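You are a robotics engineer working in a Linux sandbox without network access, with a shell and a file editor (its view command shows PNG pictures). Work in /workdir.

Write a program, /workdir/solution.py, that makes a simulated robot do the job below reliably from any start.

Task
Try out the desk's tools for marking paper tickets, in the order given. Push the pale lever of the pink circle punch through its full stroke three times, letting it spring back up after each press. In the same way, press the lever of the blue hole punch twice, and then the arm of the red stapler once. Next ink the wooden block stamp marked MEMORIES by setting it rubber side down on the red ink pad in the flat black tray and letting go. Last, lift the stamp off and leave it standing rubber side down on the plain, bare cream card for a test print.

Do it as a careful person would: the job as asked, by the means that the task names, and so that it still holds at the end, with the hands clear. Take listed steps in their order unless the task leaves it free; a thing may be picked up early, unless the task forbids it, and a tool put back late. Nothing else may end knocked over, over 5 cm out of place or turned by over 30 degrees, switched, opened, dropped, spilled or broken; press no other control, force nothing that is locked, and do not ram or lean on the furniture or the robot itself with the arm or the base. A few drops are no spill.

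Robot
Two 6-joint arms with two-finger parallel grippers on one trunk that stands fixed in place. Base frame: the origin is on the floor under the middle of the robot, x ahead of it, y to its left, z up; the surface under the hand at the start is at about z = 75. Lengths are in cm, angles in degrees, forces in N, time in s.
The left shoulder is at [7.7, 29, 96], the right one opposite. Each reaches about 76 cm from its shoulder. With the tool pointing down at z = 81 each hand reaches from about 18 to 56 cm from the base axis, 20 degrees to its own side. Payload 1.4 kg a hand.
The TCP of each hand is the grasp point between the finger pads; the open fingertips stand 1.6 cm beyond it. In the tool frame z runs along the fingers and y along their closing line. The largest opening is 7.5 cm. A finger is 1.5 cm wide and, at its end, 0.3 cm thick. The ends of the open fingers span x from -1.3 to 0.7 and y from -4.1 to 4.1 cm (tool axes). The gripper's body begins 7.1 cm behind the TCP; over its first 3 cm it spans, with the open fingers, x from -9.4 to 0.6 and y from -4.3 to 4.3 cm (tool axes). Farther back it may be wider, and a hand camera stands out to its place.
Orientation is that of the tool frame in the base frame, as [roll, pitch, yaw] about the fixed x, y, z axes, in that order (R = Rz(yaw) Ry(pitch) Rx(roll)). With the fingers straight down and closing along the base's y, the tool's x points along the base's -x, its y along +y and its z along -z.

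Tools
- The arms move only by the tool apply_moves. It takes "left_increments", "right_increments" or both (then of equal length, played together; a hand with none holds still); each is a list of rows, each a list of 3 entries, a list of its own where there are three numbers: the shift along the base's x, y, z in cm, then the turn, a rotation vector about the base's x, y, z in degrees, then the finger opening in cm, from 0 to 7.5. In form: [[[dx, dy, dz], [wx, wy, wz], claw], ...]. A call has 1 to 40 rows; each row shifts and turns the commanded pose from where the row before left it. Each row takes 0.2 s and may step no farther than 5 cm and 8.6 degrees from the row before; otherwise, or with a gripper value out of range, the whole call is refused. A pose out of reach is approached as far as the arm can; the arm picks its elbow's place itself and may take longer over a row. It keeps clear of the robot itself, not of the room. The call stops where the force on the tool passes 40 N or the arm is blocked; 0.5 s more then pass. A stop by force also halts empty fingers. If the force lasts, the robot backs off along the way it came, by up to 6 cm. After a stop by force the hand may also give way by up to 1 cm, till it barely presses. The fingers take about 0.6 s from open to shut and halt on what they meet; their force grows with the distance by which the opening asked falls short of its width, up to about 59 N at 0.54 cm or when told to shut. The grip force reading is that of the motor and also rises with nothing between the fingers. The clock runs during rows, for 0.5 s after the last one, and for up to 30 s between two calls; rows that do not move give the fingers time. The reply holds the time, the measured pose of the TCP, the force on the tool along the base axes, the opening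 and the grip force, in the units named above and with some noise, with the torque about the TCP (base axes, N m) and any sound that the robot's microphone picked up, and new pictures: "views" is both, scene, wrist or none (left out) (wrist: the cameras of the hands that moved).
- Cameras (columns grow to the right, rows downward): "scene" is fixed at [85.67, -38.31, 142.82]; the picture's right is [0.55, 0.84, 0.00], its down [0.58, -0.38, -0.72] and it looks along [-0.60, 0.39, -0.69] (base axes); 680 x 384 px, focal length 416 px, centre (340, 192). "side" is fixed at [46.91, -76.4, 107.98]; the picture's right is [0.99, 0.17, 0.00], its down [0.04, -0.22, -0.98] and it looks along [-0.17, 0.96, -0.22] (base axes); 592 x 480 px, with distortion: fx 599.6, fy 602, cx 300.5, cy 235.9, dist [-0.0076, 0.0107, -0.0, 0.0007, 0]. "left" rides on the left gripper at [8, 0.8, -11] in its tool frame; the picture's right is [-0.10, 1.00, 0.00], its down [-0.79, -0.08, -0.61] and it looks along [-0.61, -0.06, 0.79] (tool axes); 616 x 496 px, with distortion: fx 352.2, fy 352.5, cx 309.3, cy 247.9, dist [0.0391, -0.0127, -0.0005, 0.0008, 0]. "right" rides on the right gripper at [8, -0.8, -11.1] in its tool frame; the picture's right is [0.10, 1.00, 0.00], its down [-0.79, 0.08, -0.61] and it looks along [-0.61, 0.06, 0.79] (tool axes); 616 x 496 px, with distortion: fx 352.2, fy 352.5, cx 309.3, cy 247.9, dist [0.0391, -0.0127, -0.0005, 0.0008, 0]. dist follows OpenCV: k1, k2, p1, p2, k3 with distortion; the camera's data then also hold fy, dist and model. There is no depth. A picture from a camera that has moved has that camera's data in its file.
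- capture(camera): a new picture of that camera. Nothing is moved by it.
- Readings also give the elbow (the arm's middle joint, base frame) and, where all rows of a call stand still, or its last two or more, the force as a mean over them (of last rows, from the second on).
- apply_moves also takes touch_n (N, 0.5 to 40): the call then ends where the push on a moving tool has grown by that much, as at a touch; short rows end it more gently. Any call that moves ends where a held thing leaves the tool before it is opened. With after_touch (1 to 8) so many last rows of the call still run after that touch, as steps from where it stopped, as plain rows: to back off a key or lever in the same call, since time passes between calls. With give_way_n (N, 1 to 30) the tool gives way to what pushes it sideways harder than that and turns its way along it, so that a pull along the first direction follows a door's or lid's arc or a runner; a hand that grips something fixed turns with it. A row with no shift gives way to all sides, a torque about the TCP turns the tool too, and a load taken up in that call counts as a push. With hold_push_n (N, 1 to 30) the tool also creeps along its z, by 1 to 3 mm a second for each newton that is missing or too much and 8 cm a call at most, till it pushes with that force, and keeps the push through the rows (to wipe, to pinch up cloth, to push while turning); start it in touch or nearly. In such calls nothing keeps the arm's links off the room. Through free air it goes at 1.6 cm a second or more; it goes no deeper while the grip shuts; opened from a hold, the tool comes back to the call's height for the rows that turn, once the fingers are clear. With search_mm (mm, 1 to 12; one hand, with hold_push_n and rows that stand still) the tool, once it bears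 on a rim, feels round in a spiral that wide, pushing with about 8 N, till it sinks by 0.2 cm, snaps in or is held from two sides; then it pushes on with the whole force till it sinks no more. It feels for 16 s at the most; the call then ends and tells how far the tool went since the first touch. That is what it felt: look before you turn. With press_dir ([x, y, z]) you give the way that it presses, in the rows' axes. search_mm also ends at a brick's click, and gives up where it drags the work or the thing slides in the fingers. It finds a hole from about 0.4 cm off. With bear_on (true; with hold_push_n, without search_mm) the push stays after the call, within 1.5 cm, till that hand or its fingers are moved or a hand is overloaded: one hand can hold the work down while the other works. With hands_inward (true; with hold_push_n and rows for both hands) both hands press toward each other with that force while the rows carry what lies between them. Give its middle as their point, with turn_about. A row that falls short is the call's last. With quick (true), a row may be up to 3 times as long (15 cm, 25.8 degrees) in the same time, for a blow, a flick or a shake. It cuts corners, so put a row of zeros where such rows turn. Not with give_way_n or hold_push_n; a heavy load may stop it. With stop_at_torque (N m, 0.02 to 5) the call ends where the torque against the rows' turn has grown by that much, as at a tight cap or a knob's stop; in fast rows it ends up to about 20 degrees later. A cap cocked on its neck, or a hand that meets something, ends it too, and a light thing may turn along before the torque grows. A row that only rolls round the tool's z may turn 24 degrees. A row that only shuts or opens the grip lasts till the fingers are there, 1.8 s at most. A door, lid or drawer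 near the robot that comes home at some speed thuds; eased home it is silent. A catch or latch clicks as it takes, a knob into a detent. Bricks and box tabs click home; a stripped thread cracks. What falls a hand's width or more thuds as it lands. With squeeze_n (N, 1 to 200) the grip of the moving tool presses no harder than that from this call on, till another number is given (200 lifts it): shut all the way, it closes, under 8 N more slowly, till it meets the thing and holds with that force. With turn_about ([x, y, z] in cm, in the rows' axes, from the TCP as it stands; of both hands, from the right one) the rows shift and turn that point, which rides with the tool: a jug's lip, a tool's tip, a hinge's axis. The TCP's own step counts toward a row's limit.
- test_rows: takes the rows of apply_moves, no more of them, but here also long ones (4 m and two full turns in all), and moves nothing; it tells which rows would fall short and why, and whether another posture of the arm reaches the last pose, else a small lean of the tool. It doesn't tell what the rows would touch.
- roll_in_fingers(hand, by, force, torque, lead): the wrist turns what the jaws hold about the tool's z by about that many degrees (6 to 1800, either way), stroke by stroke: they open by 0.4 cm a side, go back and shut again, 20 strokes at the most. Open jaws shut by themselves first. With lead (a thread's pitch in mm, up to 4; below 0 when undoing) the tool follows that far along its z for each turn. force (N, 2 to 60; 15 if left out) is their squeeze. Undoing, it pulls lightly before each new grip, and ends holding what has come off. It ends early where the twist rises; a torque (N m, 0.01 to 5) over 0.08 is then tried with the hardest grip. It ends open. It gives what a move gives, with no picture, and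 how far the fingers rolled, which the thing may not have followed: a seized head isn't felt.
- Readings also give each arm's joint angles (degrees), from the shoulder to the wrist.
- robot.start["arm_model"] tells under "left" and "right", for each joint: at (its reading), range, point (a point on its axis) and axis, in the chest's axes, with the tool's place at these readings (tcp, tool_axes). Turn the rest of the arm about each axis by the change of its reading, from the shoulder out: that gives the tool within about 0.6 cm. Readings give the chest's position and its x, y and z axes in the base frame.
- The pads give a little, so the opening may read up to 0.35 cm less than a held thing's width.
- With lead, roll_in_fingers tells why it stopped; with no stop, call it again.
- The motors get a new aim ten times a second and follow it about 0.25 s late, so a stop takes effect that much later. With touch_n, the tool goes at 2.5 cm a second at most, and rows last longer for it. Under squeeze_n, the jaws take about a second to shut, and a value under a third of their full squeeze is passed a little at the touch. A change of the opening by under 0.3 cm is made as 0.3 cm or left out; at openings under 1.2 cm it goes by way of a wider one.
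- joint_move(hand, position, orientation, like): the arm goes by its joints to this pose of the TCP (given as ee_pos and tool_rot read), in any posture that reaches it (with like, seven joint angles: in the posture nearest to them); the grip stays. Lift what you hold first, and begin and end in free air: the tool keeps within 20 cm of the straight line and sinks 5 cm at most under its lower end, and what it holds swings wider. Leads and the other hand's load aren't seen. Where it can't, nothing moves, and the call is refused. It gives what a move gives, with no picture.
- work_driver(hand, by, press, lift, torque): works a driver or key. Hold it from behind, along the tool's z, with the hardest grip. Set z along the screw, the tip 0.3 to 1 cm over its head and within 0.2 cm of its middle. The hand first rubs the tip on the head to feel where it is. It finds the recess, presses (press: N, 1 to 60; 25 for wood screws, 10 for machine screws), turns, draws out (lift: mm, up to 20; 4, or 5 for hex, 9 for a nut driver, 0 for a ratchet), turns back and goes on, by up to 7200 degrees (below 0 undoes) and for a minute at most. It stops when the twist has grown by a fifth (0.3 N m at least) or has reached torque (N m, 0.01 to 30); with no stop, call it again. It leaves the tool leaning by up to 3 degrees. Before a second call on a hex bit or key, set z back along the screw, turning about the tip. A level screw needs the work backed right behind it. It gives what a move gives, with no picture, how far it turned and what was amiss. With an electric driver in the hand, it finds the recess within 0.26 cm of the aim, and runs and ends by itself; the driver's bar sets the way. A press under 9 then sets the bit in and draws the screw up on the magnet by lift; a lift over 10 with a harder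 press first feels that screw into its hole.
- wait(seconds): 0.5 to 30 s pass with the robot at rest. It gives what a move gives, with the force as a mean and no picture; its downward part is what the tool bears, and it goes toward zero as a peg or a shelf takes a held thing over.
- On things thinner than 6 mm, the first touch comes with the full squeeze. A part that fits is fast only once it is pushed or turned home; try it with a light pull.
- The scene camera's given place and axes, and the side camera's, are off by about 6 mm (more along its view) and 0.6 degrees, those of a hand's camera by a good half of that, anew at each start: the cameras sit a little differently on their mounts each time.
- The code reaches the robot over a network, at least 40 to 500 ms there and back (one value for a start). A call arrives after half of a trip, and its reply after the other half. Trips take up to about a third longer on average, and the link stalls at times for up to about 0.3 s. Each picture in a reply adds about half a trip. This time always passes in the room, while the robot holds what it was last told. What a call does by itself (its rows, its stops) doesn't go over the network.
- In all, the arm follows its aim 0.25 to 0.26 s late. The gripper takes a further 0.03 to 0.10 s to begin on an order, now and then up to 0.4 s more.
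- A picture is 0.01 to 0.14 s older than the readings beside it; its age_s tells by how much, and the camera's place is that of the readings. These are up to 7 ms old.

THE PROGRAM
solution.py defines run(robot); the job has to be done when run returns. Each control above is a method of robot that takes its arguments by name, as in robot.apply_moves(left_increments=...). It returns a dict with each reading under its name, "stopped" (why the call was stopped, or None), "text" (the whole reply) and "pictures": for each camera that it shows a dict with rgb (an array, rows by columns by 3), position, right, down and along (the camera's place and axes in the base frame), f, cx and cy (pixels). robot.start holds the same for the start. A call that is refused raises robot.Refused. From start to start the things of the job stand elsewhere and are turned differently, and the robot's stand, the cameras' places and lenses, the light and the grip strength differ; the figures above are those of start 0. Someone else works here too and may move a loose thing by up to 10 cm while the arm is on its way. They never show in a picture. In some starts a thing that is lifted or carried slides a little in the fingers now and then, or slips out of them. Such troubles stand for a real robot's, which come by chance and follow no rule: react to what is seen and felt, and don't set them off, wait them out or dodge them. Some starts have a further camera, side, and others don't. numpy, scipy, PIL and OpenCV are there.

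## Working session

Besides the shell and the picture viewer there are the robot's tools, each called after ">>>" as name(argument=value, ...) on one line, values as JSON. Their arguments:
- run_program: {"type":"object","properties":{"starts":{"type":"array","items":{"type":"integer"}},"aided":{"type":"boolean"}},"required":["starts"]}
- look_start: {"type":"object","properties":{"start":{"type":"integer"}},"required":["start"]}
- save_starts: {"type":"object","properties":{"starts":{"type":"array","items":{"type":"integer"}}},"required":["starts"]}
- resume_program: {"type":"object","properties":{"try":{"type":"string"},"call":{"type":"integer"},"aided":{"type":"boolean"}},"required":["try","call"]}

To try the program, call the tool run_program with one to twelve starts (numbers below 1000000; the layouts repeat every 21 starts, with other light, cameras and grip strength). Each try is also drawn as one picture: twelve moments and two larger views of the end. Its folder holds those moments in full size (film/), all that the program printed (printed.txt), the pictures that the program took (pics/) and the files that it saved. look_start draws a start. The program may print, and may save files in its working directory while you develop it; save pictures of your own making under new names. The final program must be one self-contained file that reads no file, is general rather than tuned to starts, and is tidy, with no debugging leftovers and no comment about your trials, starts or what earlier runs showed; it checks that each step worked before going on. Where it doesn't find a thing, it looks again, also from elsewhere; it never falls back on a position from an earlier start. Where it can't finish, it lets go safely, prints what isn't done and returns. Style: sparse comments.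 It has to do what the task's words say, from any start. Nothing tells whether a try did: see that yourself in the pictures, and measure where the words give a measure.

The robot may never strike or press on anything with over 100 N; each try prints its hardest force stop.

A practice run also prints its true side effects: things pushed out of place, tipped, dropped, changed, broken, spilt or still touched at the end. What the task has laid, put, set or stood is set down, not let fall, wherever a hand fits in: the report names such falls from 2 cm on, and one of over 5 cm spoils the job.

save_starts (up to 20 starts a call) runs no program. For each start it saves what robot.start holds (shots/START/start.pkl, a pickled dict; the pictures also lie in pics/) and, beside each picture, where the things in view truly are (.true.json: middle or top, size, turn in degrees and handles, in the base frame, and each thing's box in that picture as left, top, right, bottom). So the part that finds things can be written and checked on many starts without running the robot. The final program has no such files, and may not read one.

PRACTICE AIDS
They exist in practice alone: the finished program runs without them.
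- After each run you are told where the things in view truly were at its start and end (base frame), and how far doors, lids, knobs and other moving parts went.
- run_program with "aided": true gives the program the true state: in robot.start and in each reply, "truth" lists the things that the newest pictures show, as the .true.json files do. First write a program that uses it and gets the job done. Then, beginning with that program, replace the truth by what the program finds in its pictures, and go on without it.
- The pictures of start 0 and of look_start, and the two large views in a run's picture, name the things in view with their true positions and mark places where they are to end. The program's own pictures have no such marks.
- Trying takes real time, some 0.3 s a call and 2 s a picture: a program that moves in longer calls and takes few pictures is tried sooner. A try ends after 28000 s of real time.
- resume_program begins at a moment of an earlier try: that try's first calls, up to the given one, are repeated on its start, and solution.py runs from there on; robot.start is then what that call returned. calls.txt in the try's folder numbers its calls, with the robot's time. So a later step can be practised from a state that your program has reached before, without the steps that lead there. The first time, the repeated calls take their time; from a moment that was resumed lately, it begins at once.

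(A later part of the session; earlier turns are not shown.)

View /workdir/runs/037_start500002/film.png

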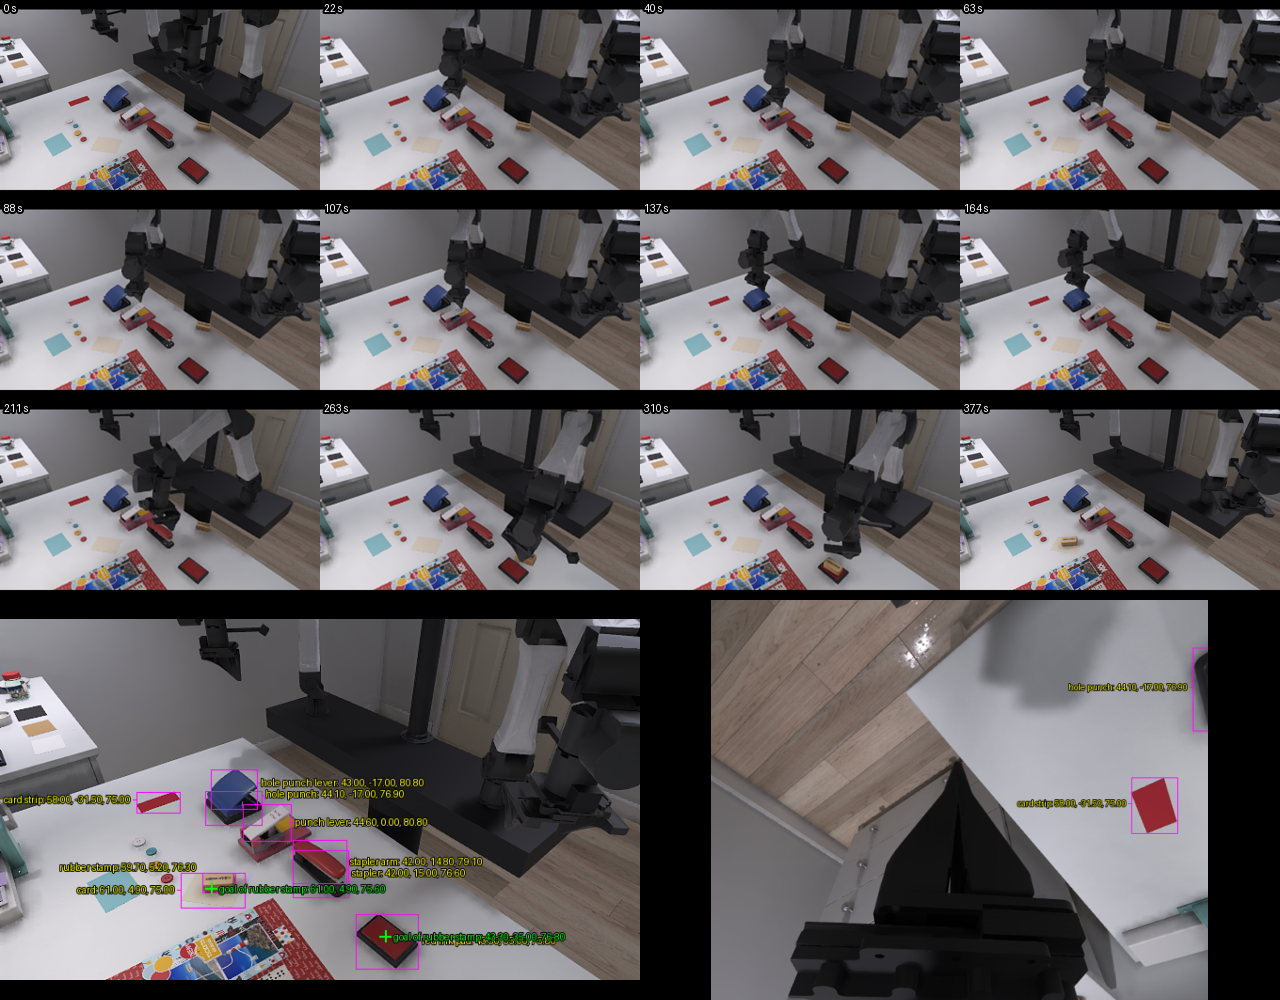

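>>> run_program(starts=[500012,500013,500014,500015,500016,500017,500018,500019,500020,500021])

```text
start 500012: the program ran to its end; ended at 417 s after 232 calls; force stops 1, the hardest at 40 N; side effects: none; picture: runs/038_start500012/film.png
truly, at the start (base frame, cm): punch lever middle [44.5, -5.0, 80.8], turned to -14.0 degrees (shut -14.0, open 0.0); hole punch lever middle [43.0, -22.0, 80.8], turned to -0.0 degrees (shut 0.0, open 16.0); stapler arm middle [42.0, 9.9, 79.1], turned to -0.0 degrees (shut 0.0, open 9.0); rubber stamp middle [27.1, 27.2, 76.2], turned -20.0 degrees; red ink pad middle [46.9, 34.2, 75.8], turned 81.0 degrees; card middle [58.3, -17.5, 75.0], turned 112.0 degrees; stapler middle [42.0, 10.0, 76.6], turned -90.0 degrees; punch ram middle [44.0, -5.0, 78.8], slid to 1.22 (shut -0.1, open 1.4); self-adhesive button middle [62.1, 27.5, 75.4], turned -70.0 degrees; circle punch middle [42.8, -5.0, 77.5], turned -90.0 degrees; hole punch middle [44.0, -22.0, 76.9], turned -90.0 degrees; short piece of twine middle [64.1, 28.7, 75.3]; card strip middle [41.2, -7.0, 76.2], turned -90.0 degrees; heart sticker middle [65.3, 25.0, 75.2], turned -90.0 degrees; card strip middle [58.0, -36.5, 75.0], turned -93.0 degrees; long piece of twine middle [67.8, 16.9, 75.5]
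truly, at the end (base frame, cm): punch lever middle [44.6, -5.0, 80.8], turned to -14.0 degrees (shut -14.0, open 0.0); hole punch lever middle [43.0, -22.0, 80.8], turned to -0.0 degrees (shut 0.0, open 16.0); stapler arm middle [42.0, 9.8, 79.1], turned to -0.0 degrees (shut 0.0, open 9.0); rubber stamp middle [58.7, -17.8, 76.3], turned -106.0 degrees; red ink pad middle [47.0, 34.1, 75.8], turned 81.0 degrees; card middle [58.4, -17.5, 75.0], turned 112.0 degrees; hole punch middle [44.1, -22.0, 76.9], turned -90.0 degrees; card strip middle [58.0, -36.5, 75.0], turned -93.0 degrees; black paper offcut middle [56.6, 58.6, 75.0], its own corners [[52.5, 59.2, 75.0], [55.8, 55.1, 75.0], [60.4, 57.5, 75.0], [57.6, 62.7, 75.0]], 100% lying open; film strip paper middle [59.3, 53.9, 75.0], its own corners [[56.6, 54.8, 75.0], [57.7, 51.6, 75.0], [62.0, 53.1, 75.0], [61.0, 56.3, 75.0]], 100% lying open; paper camera middle [59.3, 56.2, 75.2], its own corners [[57.5, 58.4, 75.2], [56.4, 55.8, 75.2], [61.1, 53.9, 75.2], [62.2, 56.5, 75.3]], 100% lying open; seat ticket middle [59.2, 61.1, 75.2], its own corners [[58.0, 63.3, 75.2], [58.6, 58.6, 75.2], [60.2, 58.9, 75.2], [60.1, 63.6, 75.2]], 100% lying open; starry paper card middle [58.8, 62.6, 75.1], its own corners [[56.7, 66.1, 75.1], [56.3, 58.6, 75.1], [61.0, 59.1, 75.2], [61.2, 66.6, 75.2]], 100% lying open; white tape roll middle [59.5, 61.8, 75.7], turned -90.0 degrees; paper ticket middle [59.5, 61.9, 75.2], its own corners [[57.6, 62.7, 75.2], [59.6, 59.7, 75.2], [61.4, 61.0, 75.3], [59.4, 64.0, 75.2]], 100% lying open
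truly, parts that move: punch lever turns from -14 (shut) to 0 (open) degrees: -14 at the start, -14 to 0 on the way, -14 at the end; hole punch lever turns from 0 (shut) to 16 (open) degrees: -0 at the start, -0 to 16 on the way, -0 at the end; stapler arm turns from 0 (shut) to 9 (open) degrees: -0 at the start, -0 to 9 on the way, -0 at the end; punch ram slides from -1 (shut) to 14 (open) mm: 12.2 at the start, -0 to 12.2 on the way, 12.2 at the end
Trying again: the fingers missed the stamp.

start 500013: the program ran to its end; ended at 394 s after 223 calls; force stops 1, the hardest at 40 N; side effects: none; picture: runs/038_start500013/film.png
truly, at the start (base frame, cm): punch lever middle [49.5, -5.0, 80.8], turned to -14.0 degrees (shut -14.0, open 0.0); hole punch lever middle [48.0, -22.0, 80.8], turned to -0.0 degrees (shut 0.0, open 16.0); stapler arm middle [47.0, 9.9, 79.1], turned to -0.0 degrees (shut 0.0, open 9.0); rubber stamp middle [38.4, 16.5, 76.2], turned -28.0 degrees; red ink pad middle [49.6, 29.5, 75.8], turned -51.0 degrees; card middle [62.5, -4.0, 75.0], turned 80.0 degrees; stapler middle [47.0, 10.0, 76.6], turned -90.0 degrees; punch ram middle [49.0, -5.0, 78.8], slid to 1.22 (shut -0.1, open 1.4); card strip middle [46.2, -7.0, 76.2], turned -90.0 degrees; circle punch middle [47.9, -5.0, 77.5], turned -90.0 degrees; hole punch middle [49.0, -22.0, 76.9], turned -90.0 degrees; card strip middle [63.0, -36.5, 75.0], turned -93.0 degrees
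truly, at the end (base frame, cm): punch lever middle [49.6, -5.0, 80.8], turned to -14.0 degrees (shut -14.0, open 0.0); hole punch lever middle [48.0, -22.0, 80.8], turned to -0.0 degrees (shut 0.0, open 16.0); stapler arm middle [47.0, 9.8, 79.1], turned to -0.0 degrees (shut 0.0, open 9.0); rubber stamp middle [63.3, -4.3, 76.3], turned -109.0 degrees; red ink pad middle [49.9, 29.4, 75.8], turned -51.0 degrees; card middle [62.9, -3.5, 75.0], turned 79.0 degrees; hole punch middle [49.1, -22.0, 76.9], turned -90.0 degrees
truly, parts that move: punch lever turns from -14 (shut) to 0 (open) degrees: -14 at the start, -14 to 0 on the way, -14 at the end; hole punch lever turns from 0 (shut) to 16 (open) degrees: -0 at the start, -0 to 16 on the way, -0 at the end; stapler arm turns from 0 (shut) to 9 (open) degrees: -0 at the start, -0 to 9 on the way, -0 at the end; punch ram slides from -1 (shut) to 14 (open) mm: 12.2 at the start, -0 to 12.2 on the way, 12.2 at the end

start 500014: the program ran to its end; ended at 327 s after 189 calls; force stops 0; side effects: none; picture: runs/038_start500014/film.png
truly, at the start (base frame, cm): punch lever middle [44.5, -5.0, 80.8], turned to -14.0 degrees (shut -14.0, open 0.0); hole punch lever middle [43.0, -22.0, 80.8], turned to -0.0 degrees (shut 0.0, open 16.0); stapler arm middle [42.0, 9.9, 79.1], turned to -0.0 degrees (shut 0.0, open 9.0); rubber stamp middle [28.2, 10.9, 76.2], turned 119.0 degrees; red ink pad middle [42.6, 22.9, 75.8], turned -167.0 degrees; card middle [60.0, -0.7, 75.0], turned 155.0 degrees; stapler middle [42.0, 10.0, 76.6], turned -90.0 degrees; punch ram middle [44.0, -5.0, 78.8], slid to 1.22 (shut -0.1, open 1.4); circle punch middle [42.9, -5.0, 77.5], turned -90.0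 degrees; card strip middle [41.2, -7.0, 76.2], turned -90.0 degrees; hole punch middle [44.0, -22.0, 76.9], turned -90.0 degrees; card strip middle [58.0, -36.5, 75.0], turned -93.0 degrees; self-adhesive button middle [62.1, 27.5, 75.4], turned -70.0 degrees; heart sticker middle [65.3, 25.0, 75.2], turned -90.0 degrees; short piece of twine middle [64.1, 28.7, 75.3]; long piece of twine middle [67.8, 17.0, 75.5]
truly, at the end (base frame, cm): punch lever middle [44.6, -5.0, 80.8], turned to -14.0 degrees (shut -14.0, open 0.0); hole punch lever middle [43.0, -22.0, 80.8], turned to -0.0 degrees (shut 0.0, open 16.0); stapler arm middle [42.0, 9.8, 79.1], turned to -0.0 degrees (shut 0.0, open 9.0); rubber stamp middle [60.3, -0.8, 76.3], turned -160.0 degrees; red ink pad middle [42.6, 22.9, 75.8], turned -167.0 degrees; card middle [60.3, -1.0, 75.0], turned 155.0 degrees; hole punch middle [44.0, -22.0, 76.9], turned -90.0 degrees; card strip middle [58.0, -36.5, 75.0], turned -93.0 degrees; black paper offcut middle [56.6, 58.6, 75.0], its own corners [[52.5, 59.3, 75.0], [55.8, 55.1, 75.0], [60.4, 57.5, 75.0], [57.6, 62.7, 75.0]], 100% lying open; film strip paper middle [59.3, 54.0, 75.0], its own corners [[56.6, 54.8, 75.0], [57.7, 51.6, 75.0], [62.0, 53.1, 75.0], [61.0, 56.4, 75.0]], 100% lying open; paper camera middle [59.3, 56.2, 75.2], its own corners [[57.5, 58.4, 75.2], [56.4, 55.8, 75.2], [61.1, 54.0, 75.2], [62.2, 56.5, 75.3]], 100% lying open; white tape roll middle [59.4, 61.8, 75.7], turned -90.0 degrees; starry paper card middle [58.8, 62.6, 75.1], its own corners [[56.7, 66.1, 75.1], [56.2, 58.6, 75.1], [61.0, 59.1, 75.2], [61.2, 66.6, 75.2]], 100% lying open
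truly, parts that move: punch lever turns from -14 (shut) to 0 (open) degrees: -14 at the start, -14 to 0 on the way, -14 at the end; hole punch lever turns from 0 (shut) to 16 (open) degrees: -0 at the start, -0 to 16 on the way, -0 at the end; stapler arm turns from 0 (shut) to 9 (open) degrees: -0 at the start, -0 to 9 on the way, -0 at the end; punch ram slides from -1 (shut) to 14 (open) mm: 12.2 at the start, -0 to 12.2 on the way, 12.2 at the end

start 500015: the program ran to its end; ended at 388 s after 218 calls; force stops 0; side effects: none; picture: runs/038_start500015/film.png
truly, at the start (base frame, cm): punch lever middle [49.5, -5.0, 80.8], turned to -14.0 degrees (shut -14.0, open 0.0); hole punch lever middle [48.0, -22.0, 80.8], turned to -0.0 degrees (shut 0.0, open 16.0); stapler arm middle [47.0, 9.8, 79.1], turned to -0.0 degrees (shut 0.0, open 9.0); rubber stamp middle [31.3, 30.9, 76.2], turned 3.0 degrees; red ink pad middle [41.7, 29.0, 75.8], turned -122.0 degrees; card middle [62.9, -10.9, 75.0], turned 113.0 degrees; stapler middle [47.0, 10.0, 76.6], turned -90.0 degrees; hole punch middle [49.0, -22.0, 76.9], turned -90.0 degrees; punch ram middle [49.0, -5.0, 78.8], slid to 1.22 (shut -0.1, open 1.4); card strip middle [46.2, -7.0, 76.2], turned -90.0 degrees; circle punch middle [47.8, -5.0, 77.5], turned -90.0 degrees; card strip middle [63.0, -36.5, 75.0], turned -93.0 degrees
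truly, at the end (base frame, cm): punch lever middle [49.6, -5.0, 80.8], turned to -14.0 degrees (shut -14.0, open 0.0); hole punch lever middle [48.0, -22.0, 80.8], turned to -0.0 degrees (shut 0.0, open 16.0); stapler arm middle [47.0, 9.8, 79.1], turned to -0.0 degrees (shut 0.0, open 9.0); rubber stamp middle [63.5, -11.8, 76.3], turned 68.0 degrees; red ink pad middle [41.8, 28.8, 75.8], turned -121.0 degrees; card middle [63.4, -10.6, 75.0], turned 113.0 degrees; hole punch middle [49.1, -22.0, 76.9], turned -90.0 degrees
truly, parts that move: punch lever turns from -14 (shut) to 0 (open) degrees: -14 at the start, -14 to 0 on the way, -14 at the end; hole punch lever turns from 0 (shut) to 16 (open) degrees: -0 at the start, -0 to 16 on the way, -0 at the end; stapler arm turns from 0 (shut) to 9 (open) degrees: -0 at the start, -0 to 9 on the way, -0 at the end; punch ram slides from -1 (shut) to 14 (open) mm: 12.2 at the start, -0 to 12.2 on the way, 12.2 at the end
Trying again: the stamp has been moved.

start 500016: the program ran to its end; ended at 455 s after 226 calls; force stops 1, the hardest at 40 N; side effects: none; picture: runs/038_start500016/film.png
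truly, at the start (base frame, cm): punch lever middle [49.5, 0.0, 80.8], turned to -14.0 degrees (shut -14.0, open 0.0); hole punch lever middle [48.0, -17.0, 80.8], turned to -0.0 degrees (shut 0.0, open 16.0); stapler arm middle [47.0, 14.8, 79.1], turned to -0.0 degrees (shut 0.0, open 9.0); rubber stamp middle [30.4, 39.0, 76.2], turned -56.0 degrees; red ink pad middle [49.5, 43.0, 75.8], turned -89.0 degrees; card middle [62.9, -6.1, 75.0], turned 83.0 degrees; stapler middle [47.0, 15.0, 76.6], turned -90.0 degrees; punch ram middle [49.0, 0.0, 78.8], slid to 1.22 (shut -0.1, open 1.4); hole punch middle [49.0, -17.0, 76.9], turned -90.0 degrees; circle punch middle [47.9, 0.0, 77.5], turned -90.0 degrees; card strip middle [46.2, -2.0, 76.2], turned -90.0 degrees; card strip middle [63.0, -31.5, 75.0], turned -93.0 degrees; self-adhesive button middle [67.1, 32.5, 75.4], turned -70.0 degrees; short piece of twine middle [69.1, 33.7, 75.3]; heart sticker middle [70.3, 30.0, 75.2], turned -90.0 degrees
truly, at the end (base frame, cm): punch lever middle [49.7, 0.0, 80.8], turned to -14.0 degrees (shut -14.0, open 0.0); hole punch lever middle [48.0, -17.0, 80.8], turned to -0.0 degrees (shut 0.0, open 16.0); stapler arm middle [47.0, 14.8, 79.1], turned to -0.0 degrees (shut 0.0, open 9.0); rubber stamp middle [63.4, -5.6, 76.3], turned -110.0 degrees; red ink pad middle [49.7, 43.0, 75.8], turned -89.0 degrees; card middle [63.3, -5.8, 75.0], turned 84.0 degrees; hole punch middle [49.1, -17.0, 76.9], turned -90.0 degrees; stapler middle [47.0, 15.0, 76.6], turned -90.0 degrees
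truly, parts that move: punch lever turns from -14 (shut) to 0 (open) degrees: -14 at the start, -14 to 0 on the way, -14 at the end; hole punch lever turns from 0 (shut) to 16 (open) degrees: -0 at the start, -0 to 16 on the way, -0 at the end; stapler arm turns from 0 (shut) to 9 (open) degrees: -0 at the start, -0 to 9 on the way, -0 at the end; punch ram slides from -1 (shut) to 14 (open) mm: 12.2 at the start, -0 to 12.2 on the way, 12.2 at the end

start 500017: the program ran to its end; ended at 324 s after 189 calls; force stops 0; side effects: none; picture: runs/038_start500017/film.png
truly, at the start (base frame, cm): punch lever middle [39.5, -5.0, 80.8], turned to -14.0 degrees (shut -14.0, open 0.0); hole punch lever middle [38.0, -22.0, 80.8], turned to -0.0 degrees (shut 0.0, open 16.0); stapler arm middle [37.0, 9.9, 79.1], turned to -0.0 degrees (shut 0.0, open 9.0); rubber stamp middle [25.3, 17.0, 76.2], turned -167.0 degrees; red ink pad middle [40.5, 27.8, 75.8], turned 56.0 degrees; card middle [52.9, -11.8, 75.0], turned -51.0 degrees; punch ram middle [39.0, -5.0, 78.8], slid to 1.22 (shut -0.1, open 1.4); card strip middle [36.2, -7.0, 76.2], turned -90.0 degrees; stapler middle [37.0, 10.0, 76.6], turned -90.0 degrees; hole punch middle [39.0, -22.0, 76.9], turned -90.0 degrees; circle punch middle [37.8, -5.0, 77.5], turned -90.0 degrees; self-adhesive button middle [57.1, 27.5, 75.4], turned -70.0 degrees; self-adhesive button middle [61.5, -18.5, 75.3], turned -40.0 degrees; self-adhesive button middle [62.0, -8.5, 75.3], turned -90.0 degrees; self-adhesive button middle [62.5, -13.5, 75.3], turned -65.0 degrees; card strip middle [53.0, -36.5, 75.0], turned -93.0 degrees
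truly, at the end (base frame, cm): punch lever middle [39.6, -5.0, 80.8], turned to -14.0 degrees (shut -14.0, open 0.0); hole punch lever middle [38.0, -22.0, 80.8], turned to -0.0 degrees (shut 0.0, open 16.0); stapler arm middle [37.0, 9.8, 79.1], turned to -0.0 degrees (shut 0.0, open 9.0); rubber stamp middle [53.0, -12.3, 76.3], turned -80.0 degrees; red ink pad middle [41.1, 27.3, 75.8], turned 57.0 degrees; card middle [52.9, -11.8, 75.0], turned -50.0 degrees; hole punch middle [39.1, -22.0, 76.9], turned -90.0 degrees; card strip middle [53.0, -36.5, 75.0], turned -93.0 degrees; black paper offcut middle [51.6, 58.6, 75.0], its own corners [[47.5, 59.2, 75.0], [50.8, 55.1, 75.0], [55.4, 57.5, 75.0], [52.6, 62.7, 75.0]], 100% lying open; film strip paper middle [54.3, 54.0, 75.0], its own corners [[51.6, 54.8, 75.0], [52.7, 51.6, 75.0], [57.0, 53.1, 75.0], [56.0, 56.3, 75.0]], 100% lying open; paper camera middle [54.3, 56.2, 75.2], its own corners [[52.5, 58.4, 75.2], [51.4, 55.8, 75.2], [56.1, 53.9, 75.2], [57.2, 56.5, 75.3]], 100% lying open; white tape roll middle [54.5, 61.8, 75.7], turned -90.0 degrees; starry paper card middle [53.8, 62.6, 75.1], its own corners [[51.7, 66.1, 75.1], [51.3, 58.6, 75.1], [56.0, 59.1, 75.2], [56.2, 66.6, 75.2]], 100% lying open; paper ticket middle [54.5, 61.9, 75.2], its own corners [[52.6, 62.7, 75.2], [54.6, 59.7, 75.2], [56.4, 61.0, 75.3], [54.4, 64.0, 75.2]], 100% lying open; round paper tag middle [57.7, 57.9, 75.3], its own corners [[55.8, 59.8, 75.2], [55.8, 55.8, 75.3], [59.7, 56.0, 75.4], [59.7, 60.1, 75.3]], 100% lying open; sheet of clear wrapping film middle [56.7, 60.5, 75.1], its own corners [[51.8, 68.3, 75.0], [49.9, 54.4, 75.0], [61.6, 52.5, 75.2], [63.4, 67.0, 75.3]], 100% lying open
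truly, parts that move: punch lever turns from -14 (shut) to 0 (open) degrees: -14 at the start, -14 to 0 on the way, -14 at the end; hole punch lever turns from 0 (shut) to 16 (open) degrees: -0 at the start, -0 to 16 on the way, -0 at the end; stapler arm turns from 0 (shut) to 9 (open) degrees: -0 at the start, -0 to 9 on the way, -0 at the end; punch ram slides from -1 (shut) to 14 (open) mm: 12.2 at the start, -0 to 12.2 on the way, 12.2 at the end

start 500018: the program ran to its end; ended at 339 s after 191 calls; force stops 1, the hardest at 40 N; side effects: none; picture: runs/038_start500018/film.png
truly, at the start (base frame, cm): punch lever middle [44.5, -5.0, 80.8], turned to -14.0 degrees (shut -14.0, open 0.0); hole punch lever middle [43.0, -22.0, 80.8], turned to -0.0 degrees (shut 0.0, open 16.0); stapler arm middle [42.0, 9.9, 79.1], turned to -0.0 degrees (shut 0.0, open 9.0); rubber stamp middle [28.0, 27.9, 76.2], turned 37.0 degrees; red ink pad middle [45.2, 29.3, 75.8], turned -145.0 degrees; card middle [58.4, -1.4, 75.0], turned 115.0 degrees; stapler middle [42.0, 10.0, 76.6], turned -90.0 degrees; punch ram middle [44.0, -5.0, 78.8], slid to 1.22 (shut -0.1, open 1.4); hole punch middle [44.0, -22.0, 76.9], turned -90.0 degrees; circle punch middle [42.8, -5.0, 77.5], turned -90.0 degrees; card strip middle [41.2, -7.0, 76.2], turned -90.0 degrees; card strip middle [58.0, -36.5, 75.0], turned -93.0 degrees; self-adhesive button middle [62.1, 27.5, 75.4], turned -70.0 degrees; short piece of twine middle [64.1, 28.7, 75.3]; heart sticker middle [65.3, 25.0, 75.2], turned -90.0 degrees; long piece of twine middle [67.8, 16.9, 75.5]
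truly, at the end (base frame, cm): punch lever middle [44.6, -5.0, 80.8], turned to -14.0 degrees (shut -14.0, open 0.0); hole punch lever middle [43.0, -22.0, 80.8], turned to -0.0 degrees (shut 0.0, open 16.0); stapler arm middle [42.0, 9.8, 79.1], turned to -0.0 degrees (shut 0.0, open 9.0); rubber stamp middle [58.0, -1.0, 76.3], turned -65.0 degrees; red ink pad middle [45.2, 29.3, 75.8], turned -145.0 degrees; card middle [58.4, -1.4, 75.0], turned 116.0 degrees; hole punch middle [44.1, -22.0, 76.9], turned -90.0 degrees; card strip middle [58.0, -36.5, 75.0], turned -93.0 degrees; black paper offcut middle [56.6, 58.6, 75.0], its own corners [[52.5, 59.2, 75.0], [55.8, 55.1, 75.0], [60.4, 57.5, 75.0], [57.6, 62.7, 75.0]], 100% lying open; film strip paper middle [59.3, 53.9, 75.0], its own corners [[56.6, 54.8, 75.0], [57.7, 51.6, 75.0], [62.0, 53.1, 75.0], [61.0, 56.3, 75.0]], 100% lying open; paper camera middle [59.3, 56.2, 75.2], its own corners [[57.5, 58.4, 75.2], [56.4, 55.8, 75.2], [61.1, 53.9, 75.2], [62.2, 56.5, 75.3]], 100% lying open
truly, parts that move: punch lever turns from -14 (shut) to 0 (open) degrees: -14 at the start, -14 to 0 on the way, -14 at the end; hole punch lever turns from 0 (shut) to 16 (open) degrees: -0 at the start, -0 to 16 on the way, -0 at the end; stapler arm turns from 0 (shut) to 9 (open) degrees: -0 at the start, -0 to 9 on the way, -0 at the end; punch ram slides from -1 (shut) to 14 (open) mm: 12.2 at the start, -0 to 12.2 on the way, 12.2 at the end

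start 500019: the program ran to its end; ended at 345 s after 194 calls; force stops 1, the hardest at 40 N; side effects: none; picture: runs/038_start500019/film.png
truly, at the start (base frame, cm): punch lever middle [49.5, -10.0, 80.8], turned to -14.0 degrees (shut -14.0, open 0.0); hole punch lever middle [48.0, -27.0, 80.8], turned to -0.0 degrees (shut 0.0, open 16.0); stapler arm middle [47.0, 4.9, 79.1], turned to -0.0 degrees (shut 0.0, open 9.0); rubber stamp middle [41.9, 31.0, 76.2], turned 171.0 degrees; red ink pad middle [48.3, 23.7, 75.8], turned 7.0 degrees; card middle [63.7, -6.4, 75.0], turned -47.0 degrees; stapler middle [47.0, 5.0, 76.6], turned -90.0 degrees; hole punch middle [49.0, -27.0, 76.9], turned -90.0 degrees; punch ram middle [49.0, -10.0, 78.8], slid to 1.22 (shut -0.1, open 1.4); circle punch middle [47.9, -10.0, 77.5], turned -90.0 degrees; card strip middle [46.2, -12.0, 76.2], turned -90.0 degrees; card strip middle [63.0, -41.5, 75.0], turned -93.0 degrees; self-adhesive button middle [67.1, 22.5, 75.4], turned -70.0 degrees
truly, at the end (base frame, cm): punch lever middle [49.6, -10.0, 80.8], turned to -14.0 degrees (shut -14.0, open 0.0); hole punch lever middle [48.0, -27.0, 80.8], turned to -0.0 degrees (shut 0.0, open 16.0); stapler arm middle [47.0, 4.8, 79.1], turned to -0.0 degrees (shut 0.0, open 9.0); rubber stamp middle [63.4, -5.9, 76.3], turned 133.0 degrees; red ink pad middle [48.2, 23.7, 75.8], turned 8.0 degrees; card middle [64.1, -6.6, 75.0], turned -47.0 degrees; hole punch middle [49.1, -27.0, 76.9], turned -90.0 degrees; black paper offcut middle [61.6, 53.6, 75.0], its own corners [[57.5, 54.3, 75.0], [60.8, 50.1, 75.0], [65.4, 52.5, 75.0], [62.6, 57.7, 75.0]], 100% lying open
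truly, parts that move: punch lever turns from -14 (shut) to 0 (open) degrees: -14 at the start, -14 to 0 on the way, -14 at the end; hole punch lever turns from 0 (shut) to 16 (open) degrees: -0 at the start, -0 to 16 on the way, -0 at the end; stapler arm turns from 0 (shut) to 9 (open) degrees: -0 at the start, -0 to 9 on the way, -0 at the end; punch ram slides from -1 (shut) to 14 (open) mm: 12.2 at the start, -0 to 12.2 on the way, 12.2 at the end

start 500020: the program ran to its end; ended at 322 s after 188 calls; force stops 1, the hardest at 40 N; side effects: none; picture: runs/038_start500020/film.png
truly, at the start (base frame, cm): punch lever middle [44.5, 0.0, 80.8], turned to -14.0 degrees (shut -14.0, open 0.0); hole punch lever middle [43.0, -17.0, 80.8], turned to -0.0 degrees (shut 0.0, open 16.0); stapler arm middle [42.0, 14.9, 79.1], turned to -0.0 degrees (shut 0.0, open 9.0); rubber stamp middle [25.3, 31.9, 76.2], turned 156.0 degrees; red ink pad middle [47.4, 30.0, 75.8], turned -143.0 degrees; card middle [59.4, 1.3, 75.0], turned -54.0 degrees; stapler middle [42.0, 15.0, 76.6], turned -90.0 degrees; hole punch middle [44.0, -17.0, 76.9], turned -90.0 degrees; punch ram middle [44.0, 0.0, 78.8], slid to 1.22 (shut -0.1, open 1.4); card strip middle [41.2, -2.0, 76.2], turned -90.0 degrees; circle punch middle [42.9, 0.0, 77.5], turned -90.0 degrees; card strip middle [58.0, -31.5, 75.0], turned -93.0 degrees
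truly, at the end (base frame, cm): punch lever middle [44.6, 0.0, 80.8], turned to -14.0 degrees (shut -14.0, open 0.0); hole punch lever middle [43.0, -17.0, 80.8], turned to -0.0 degrees (shut 0.0, open 16.0); stapler arm middle [42.0, 14.8, 79.1], turned to -0.0 degrees (shut 0.0, open 9.0); rubber stamp middle [59.3, 1.1, 76.3], turned 125.0 degrees; red ink pad middle [47.5, 30.0, 75.8], turned -143.0 degrees; card middle [59.6, 1.2, 75.0], turned -54.0 degrees; hole punch middle [44.1, -17.0, 76.9], turned -90.0 degrees; card strip middle [58.0, -31.5, 75.0], turned -93.0 degrees; stapler middle [42.0, 15.0, 76.6], turned -90.0 degrees; black paper offcut middle [56.6, 63.6, 75.0], its own corners [[52.5, 64.2, 75.0], [55.8, 60.1, 75.0], [60.4, 62.5, 75.0], [57.6, 67.7, 75.0]], 100% lying open; film strip paper middle [59.3, 58.9, 75.0], its own corners [[56.6, 59.8, 75.0], [57.7, 56.6, 75.0], [62.0, 58.1, 75.0], [61.0, 61.3, 75.0]], 100% lying open; paper camera middle [59.3, 61.2, 75.2], its own corners [[57.5, 63.4, 75.2], [56.4, 60.8, 75.2], [61.1, 58.9, 75.2], [62.2, 61.5, 75.3]], 100% lying open
truly, parts that move: punch lever turns from -14 (shut) to 0 (open) degrees: -14 at the start, -14 to 0 on the way, -14 at the end; hole punch lever turns from 0 (shut) to 16 (open) degrees: -0 at the start, -0 to 16 on the way, -0 at the end; stapler arm turns from 0 (shut) to 9 (open) degrees: -0 at the start, -0 to 9 on the way, -0 at the end; punch ram slides from -1 (shut) to 14 (open) mm: 12.2 at the start, -0 to 12.2 on the way, 12.2 at the end

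start 500021: the program ran to its end; ended at 315 s after 188 calls; force stops 0; side effects: none; picture: runs/038_start500021/film.png
truly, at the start (base frame, cm): punch lever middle [39.5, -5.0, 80.8], turned to -14.0 degrees (shut -14.0, open 0.0); hole punch lever middle [38.0, -22.0, 80.8], turned to -0.0 degrees (shut 0.0, open 16.0); stapler arm middle [37.0, 9.9, 79.1], turned to -0.0 degrees (shut 0.0, open 9.0); rubber stamp middle [22.9, 19.2, 76.2], turned 146.0 degrees; red ink pad middle [39.6, 32.4, 75.8], turned -70.0 degrees; card middle [57.9, -2.1, 75.0], turned 168.0 degrees; punch ram middle [39.0, -5.0, 78.8], slid to 1.22 (shut -0.1, open 1.4); card strip middle [36.2, -7.0, 76.2], turned -90.0 degrees; circle punch middle [37.8, -5.0, 77.5], turned -90.0 degrees; hole punch middle [39.0, -22.0, 76.9], turned -90.0 degrees; stapler middle [37.0, 10.0, 76.6], turned -90.0 degrees; self-adhesive button middle [57.1, 27.5, 75.4], turned -70.0 degrees; short piece of twine middle [59.1, 28.7, 75.3]; heart sticker middle [60.3, 25.0, 75.2], turned -90.0 degrees; self-adhesive button middle [62.0, -8.5, 75.3], turned -90.0 degrees; self-adhesive button middle [61.5, -18.5, 75.3], turned -40.0 degrees
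truly, at the end (base frame, cm): punch lever middle [39.6, -5.0, 80.8], turned to -14.0 degrees (shut -14.0, open 0.0); hole punch lever middle [38.0, -22.0, 80.8], turned to -0.0 degrees (shut 0.0, open 16.0); stapler arm middle [37.0, 9.8, 79.1], turned to -0.0 degrees (shut 0.0, open 9.0); rubber stamp middle [57.8, -2.2, 76.3], turned 159.0 degrees; red ink pad middle [39.5, 32.3, 75.8], turned -70.0 degrees; card middle [58.1, -2.2, 75.0], turned 167.0 degrees; hole punch middle [39.1, -22.0, 76.9], turned -90.0 degrees; card strip middle [53.0, -36.5, 75.0], turned -93.0 degrees; black paper offcut middle [51.6, 58.6, 75.0], its own corners [[47.5, 59.2, 75.0], [50.8, 55.1, 75.0], [55.4, 57.5, 75.0], [52.6, 62.7, 75.0]], 100% lying open; film strip paper middle [54.3, 54.0, 75.0], its own corners [[51.6, 54.8, 75.0], [52.7, 51.6, 75.0], [57.0, 53.1, 75.0], [56.0, 56.3, 75.0]], 100% lying open; paper camera middle [54.3, 56.2, 75.2], its own corners [[52.5, 58.4, 75.2], [51.4, 55.8, 75.2], [56.1, 53.9, 75.2], [57.2, 56.5, 75.3]], 100% lying open; seat ticket middle [54.2, 61.1, 75.2], its own corners [[53.0, 63.3, 75.2], [53.6, 58.6, 75.2], [55.2, 58.9, 75.2], [55.1, 63.6, 75.2]], 100% lying open; white tape roll middle [54.5, 61.8, 75.7], turned -90.0 degrees; starry paper card middle [53.8, 62.6, 75.1], its own corners [[51.7, 66.1, 75.1], [51.3, 58.6, 75.1], [56.0, 59.1, 75.2], [56.2, 66.6, 75.2]], 100% lying open; paper ticket middle [54.5, 61.9, 75.2], its own corners [[52.6, 62.7, 75.2], [54.6, 59.7, 75.2], [56.4, 61.0, 75.3], [54.4, 64.0, 75.2]], 100% lying open; paper film frame middle [58.2, 55.6, 75.3], its own corners [[56.7, 56.1, 75.2], [57.1, 54.4, 75.2], [59.6, 55.1, 75.3], [59.2, 56.9, 75.3]], 100% lying open
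truly, parts that move: punch lever turns from -14 (shut) to 0 (open) degrees: -14 at the start, -14 to 0 on the way, -14 at the end; hole punch lever turns from 0 (shut) to 16 (open) degrees: -0 at the start, -0 to 16 on the way, -0 at the end; stapler arm turns from 0 (shut) to 9 (open) degrees: -0 at the start, -0 to 9 on the way, -0 at the end; punch ram slides from -1 (shut) to 14 (open) mm: 12.2 at the start, -0 to 12.2 on the way, 12.2 at the end
```

View /workdir/runs/038_start500012/film.png

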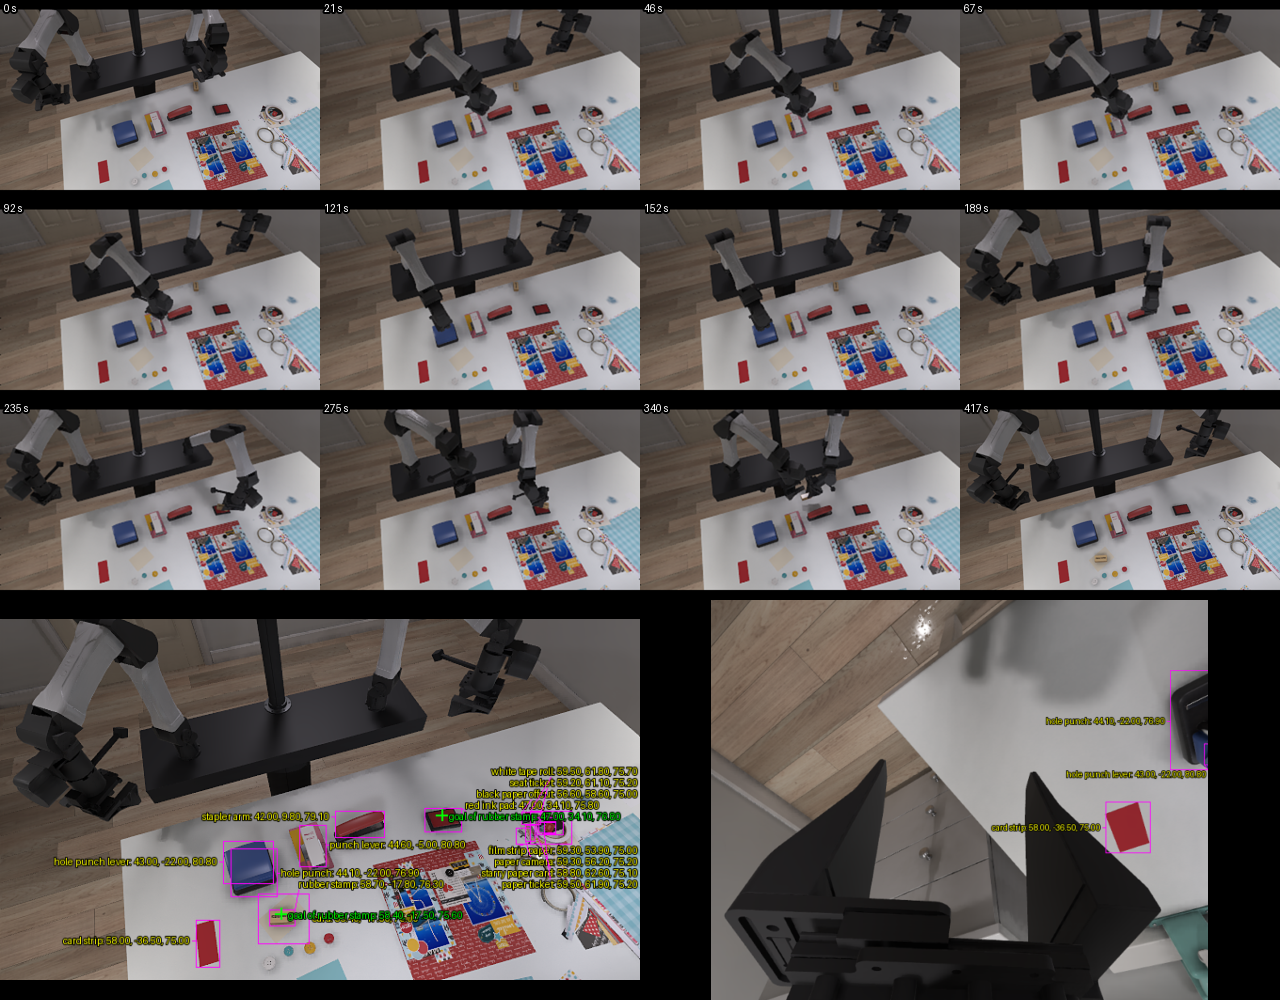

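```bash
cd /workdir; ls runs/038_start500012 runs/038_start500012/pics | head -120; cut -c1-200 runs/038_start500012/calls.txt | head -240
```

```text
runs/038_start500012:
calls.txt
film
film.png
pics
printed.txt
solution.py

runs/038_start500012/pics:
000_left.json
000_left.png
000_right.json
000_right.png
000_scene.json
000_scene.png
000_side.json
000_side.png
001_scene.json
001_scene.png
009_right.json
009_right.png
013_right.json
013_right.png
030_right.json
030_right.png
051_right.json
051_right.png
074_right.json
074_right.png
078_right.json
078_right.png
094_right.json
094_right.png
116_left.json
116_left.png
120_left.json
120_left.png
136_left.json
136_left.png
140_left.json
140_left.png
147_left.json
147_left.png
150_left.json
150_left.png
156_left.json
156_left.png
158_left.json
158_left.png
172_left.json
172_left.png
176_left.json
176_left.png
181_left.json
181_left.png
188_left.json
188_left.png
199_left.json
199_left.png
201_right.json
201_right.png
204_right.json
204_right.png
217_left.json
217_left.png
225_left.json
225_left.png
227_right.json
227_right.png
230_right.json
230_right.png
237_right.json
237_right.png
244_right.json
244_right.png
249_right.json
249_right.png
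251_right.json
251_right.png
269_right.json
269_right.png
1 0.3 s capture
2 4.4 s apply_moves
3 8.0 s apply_moves
4 14.5 s apply_moves
5 17.5 s apply_moves
6 18.6 s wait
7 18.7 s capture
8 20.9 s apply_moves
9 22.0 s wait
10 22.1 s capture
11 23.8 s apply_moves
12 25.4 s apply_moves
13 27.1 s apply_moves
14 28.7 s apply_moves
15 30.3 s apply_moves
16 31.9 s apply_moves
17 34.3 s apply_moves
18 36.8 s apply_moves
19 38.8 s apply_moves
20 40.3 s apply_moves
21 42.1 s apply_moves
22 43.4 s apply_moves
23 44.5 s wait
24 44.6 s capture
25 46.1 s apply_moves
26 47.8 s apply_moves
27 49.4 s apply_moves
28 51.0 s apply_moves
29 52.6 s apply_moves
30 55.0 s apply_moves
31 57.5 s apply_moves
32 59.9 s apply_moves
33 62.1 s apply_moves
34 64.3 s apply_moves
35 66.5 s apply_moves
36 69.6 s apply_moves
37 71.0 s apply_moves
38 72.2 s apply_moves
39 73.3 s wait
40 73.4 s capture
41 74.8 s apply_moves
42 75.8 s apply_moves
43 77.4 s apply_moves
44 79.1 s apply_moves
45 80.7 s apply_moves
46 82.3 s apply_moves
47 84.7 s apply_moves
48 87.1 s apply_moves
49 89.6 s apply_moves
50 91.6 s apply_moves
51 93.8 s apply_moves
52 96.0 s apply_moves
53 98.2 s apply_moves
54 101.5 s apply_moves
55 102.9 s apply_moves
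56 106.4 s apply_moves
57 107.5 s wait
58 107.6 s capture
59 109.2 s apply_moves
60 110.4 s apply_moves
61 111.5 s wait
62 111.7 s capture
63 113.2 s apply_moves
64 114.9 s apply_moves
65 116.5 s apply_moves
66 118.1 s apply_moves
67 120.5 s apply_moves
68 123.0 s apply_moves
69 125.0 s apply_moves
70 127.2 s apply_moves
71 129.6 s apply_moves
72 131.0 s apply_moves
73 132.2 s apply_moves
74 133.3 s wait
75 133.5 s capture
76 135.1 s apply_moves
77 136.1 s apply_moves
78 137.7 s apply_moves
79 139.3 s apply_moves
80 141.0 s apply_moves
81 143.4 s apply_moves
82 145.8 s apply_moves
83 147.8 s apply_moves
84 150.0 s apply_moves
85 152.5 s apply_moves
86 153.9 s apply_moves
87 155.7 s apply_moves
88 160.6 s apply_moves
89 166.5 s apply_moves
90 169.3 s apply_moves
91 170.5 s wait
92 170.6 s capture
93 172.6 s apply_moves
94 173.8 s apply_moves
95 174.9 s wait
96 175.0 s capture
97 176.7 s apply_moves
98 178.3 s apply_moves
99 179.9 s apply_moves
100 181.6 s apply_moves
101 184.0 s apply_moves
102 186.4 s apply_moves
103 188.8 s apply_moves
104 191.0 s apply_moves
105 192.4 s apply_moves
106 196.3 s apply_moves
107 199.5 s apply_moves
108 200.6 s wait
109 200.7 s capture
110 202.2 s apply_moves
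111 204.2 s apply_moves
112 205.3 s wait
113 205.4 s capture
114 206.8 s apply_moves
115 208.5 s apply_moves
116 210.3 s apply_moves
117 211.7 s apply_moves
118 212.8 s wait
119 212.9 s capture
120 217.8 s apply_moves
121 218.9 s wait
122 219.0 s capture
123 220.6 s apply_moves
124 222.3 s apply_moves
125 223.3 s apply_moves
126 224.4 s wait
127 224.5 s capture
128 225.8 s wait
129 225.9 s capture
130 227.3 s apply_moves
131 228.5 s apply_moves
132 229.7 s apply_moves
133 230.9 s apply_moves
134 232.1 s apply_moves
135 233.4 s apply_moves
136 234.6 s apply_moves
137 236.4 s apply_moves
138 238.2 s apply_moves
139 239.5 s apply_moves
140 241.1 s apply_moves
141 242.2 s wait
142 242.3 s capture
143 245.9 s apply_moves
144 247.0 s wait
145 247.1 s capture
146 250.5 s apply_moves
147 252.6 s apply_moves
148 253.6 s apply_moves
149 254.7 s wait
150 254.8 s capture
151 256.3 s apply_moves
152 257.9 s apply_moves
153 259.7 s apply_moves
154 261.1 s apply_moves
155 262.2 s wait
156 262.3 s capture
157 265.2 s apply_moves
158 273.9 s apply_moves
159 274.9 s apply_moves
160 277.3 s apply_moves
161 285.9 s apply_moves
162 288.0 s apply_moves
163 290.2 s apply_moves
164 291.3 s wait
165 291.4 s capture
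166 292.7 s wait
167 292.8 s capture
168 295.4 s apply_moves
169 296.7 s wait
170 296.9 s capture
171 298.9 s apply_moves
172 299.9 s apply_moves
173 306.1 s apply_moves
174 307.9 s apply_moves
175 309.9 s apply_moves
176 311.6 s apply_moves
177 313.2 s apply_moves
178 321.8 s apply_moves
179 323.1 s apply_moves
180 324.2 s wait
181 324.3 s capture
182 333.8 s apply_moves
183 335.2 s apply_moves
184 337.7 s apply_moves
185 339.1 s apply_moves
186 340.5 s apply_moves
187 341.6 s wait
188 341.7 s capture
189 343.0 s wait
190 343.1 s capture
191 345.9 s apply_moves
192 347.0 s wait
193 347.3 s capture
194 349.3 s apply_moves
195 350.3 s apply_moves
196 352.5 s apply_moves
197 354.4 s apply_moves
198 356.2 s apply_moves
199 357.3 s wait
200 357.4 s capture
201 366.3 s apply_moves
202 367.4 s apply_moves
203 373.3 s apply_moves
204 375.4 s apply_moves
205 376.5 s wait
206 376.6 s capture
207 379.0 s apply_moves
208 380.2 s apply_moves
209 381.2 s apply_moves
210 382.3 s wait
211 382.4 s capture
212 383.7 s wait
213 383.8 s capture
214 385.4 s apply_moves
215 386.6 s apply_moves
216 387.8 s apply_moves
217 389.0 s apply_moves
218 390.3 s apply_moves
219 391.7 s apply_moves
220 392.9 s apply_moves
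221 394.1 s apply_moves
222 395.4 s apply_moves
223 396.6 s apply_moves
224 398.2 s apply_moves
225 400.0 s apply_moves
226 401.2 s apply_moves
227 403.6 s apply_moves
228 404.9 s apply_moves
229 406.0 s wait
230 406.1 s capture
231 416.4 s apply_moves
232 417.4 s apply_moves
```

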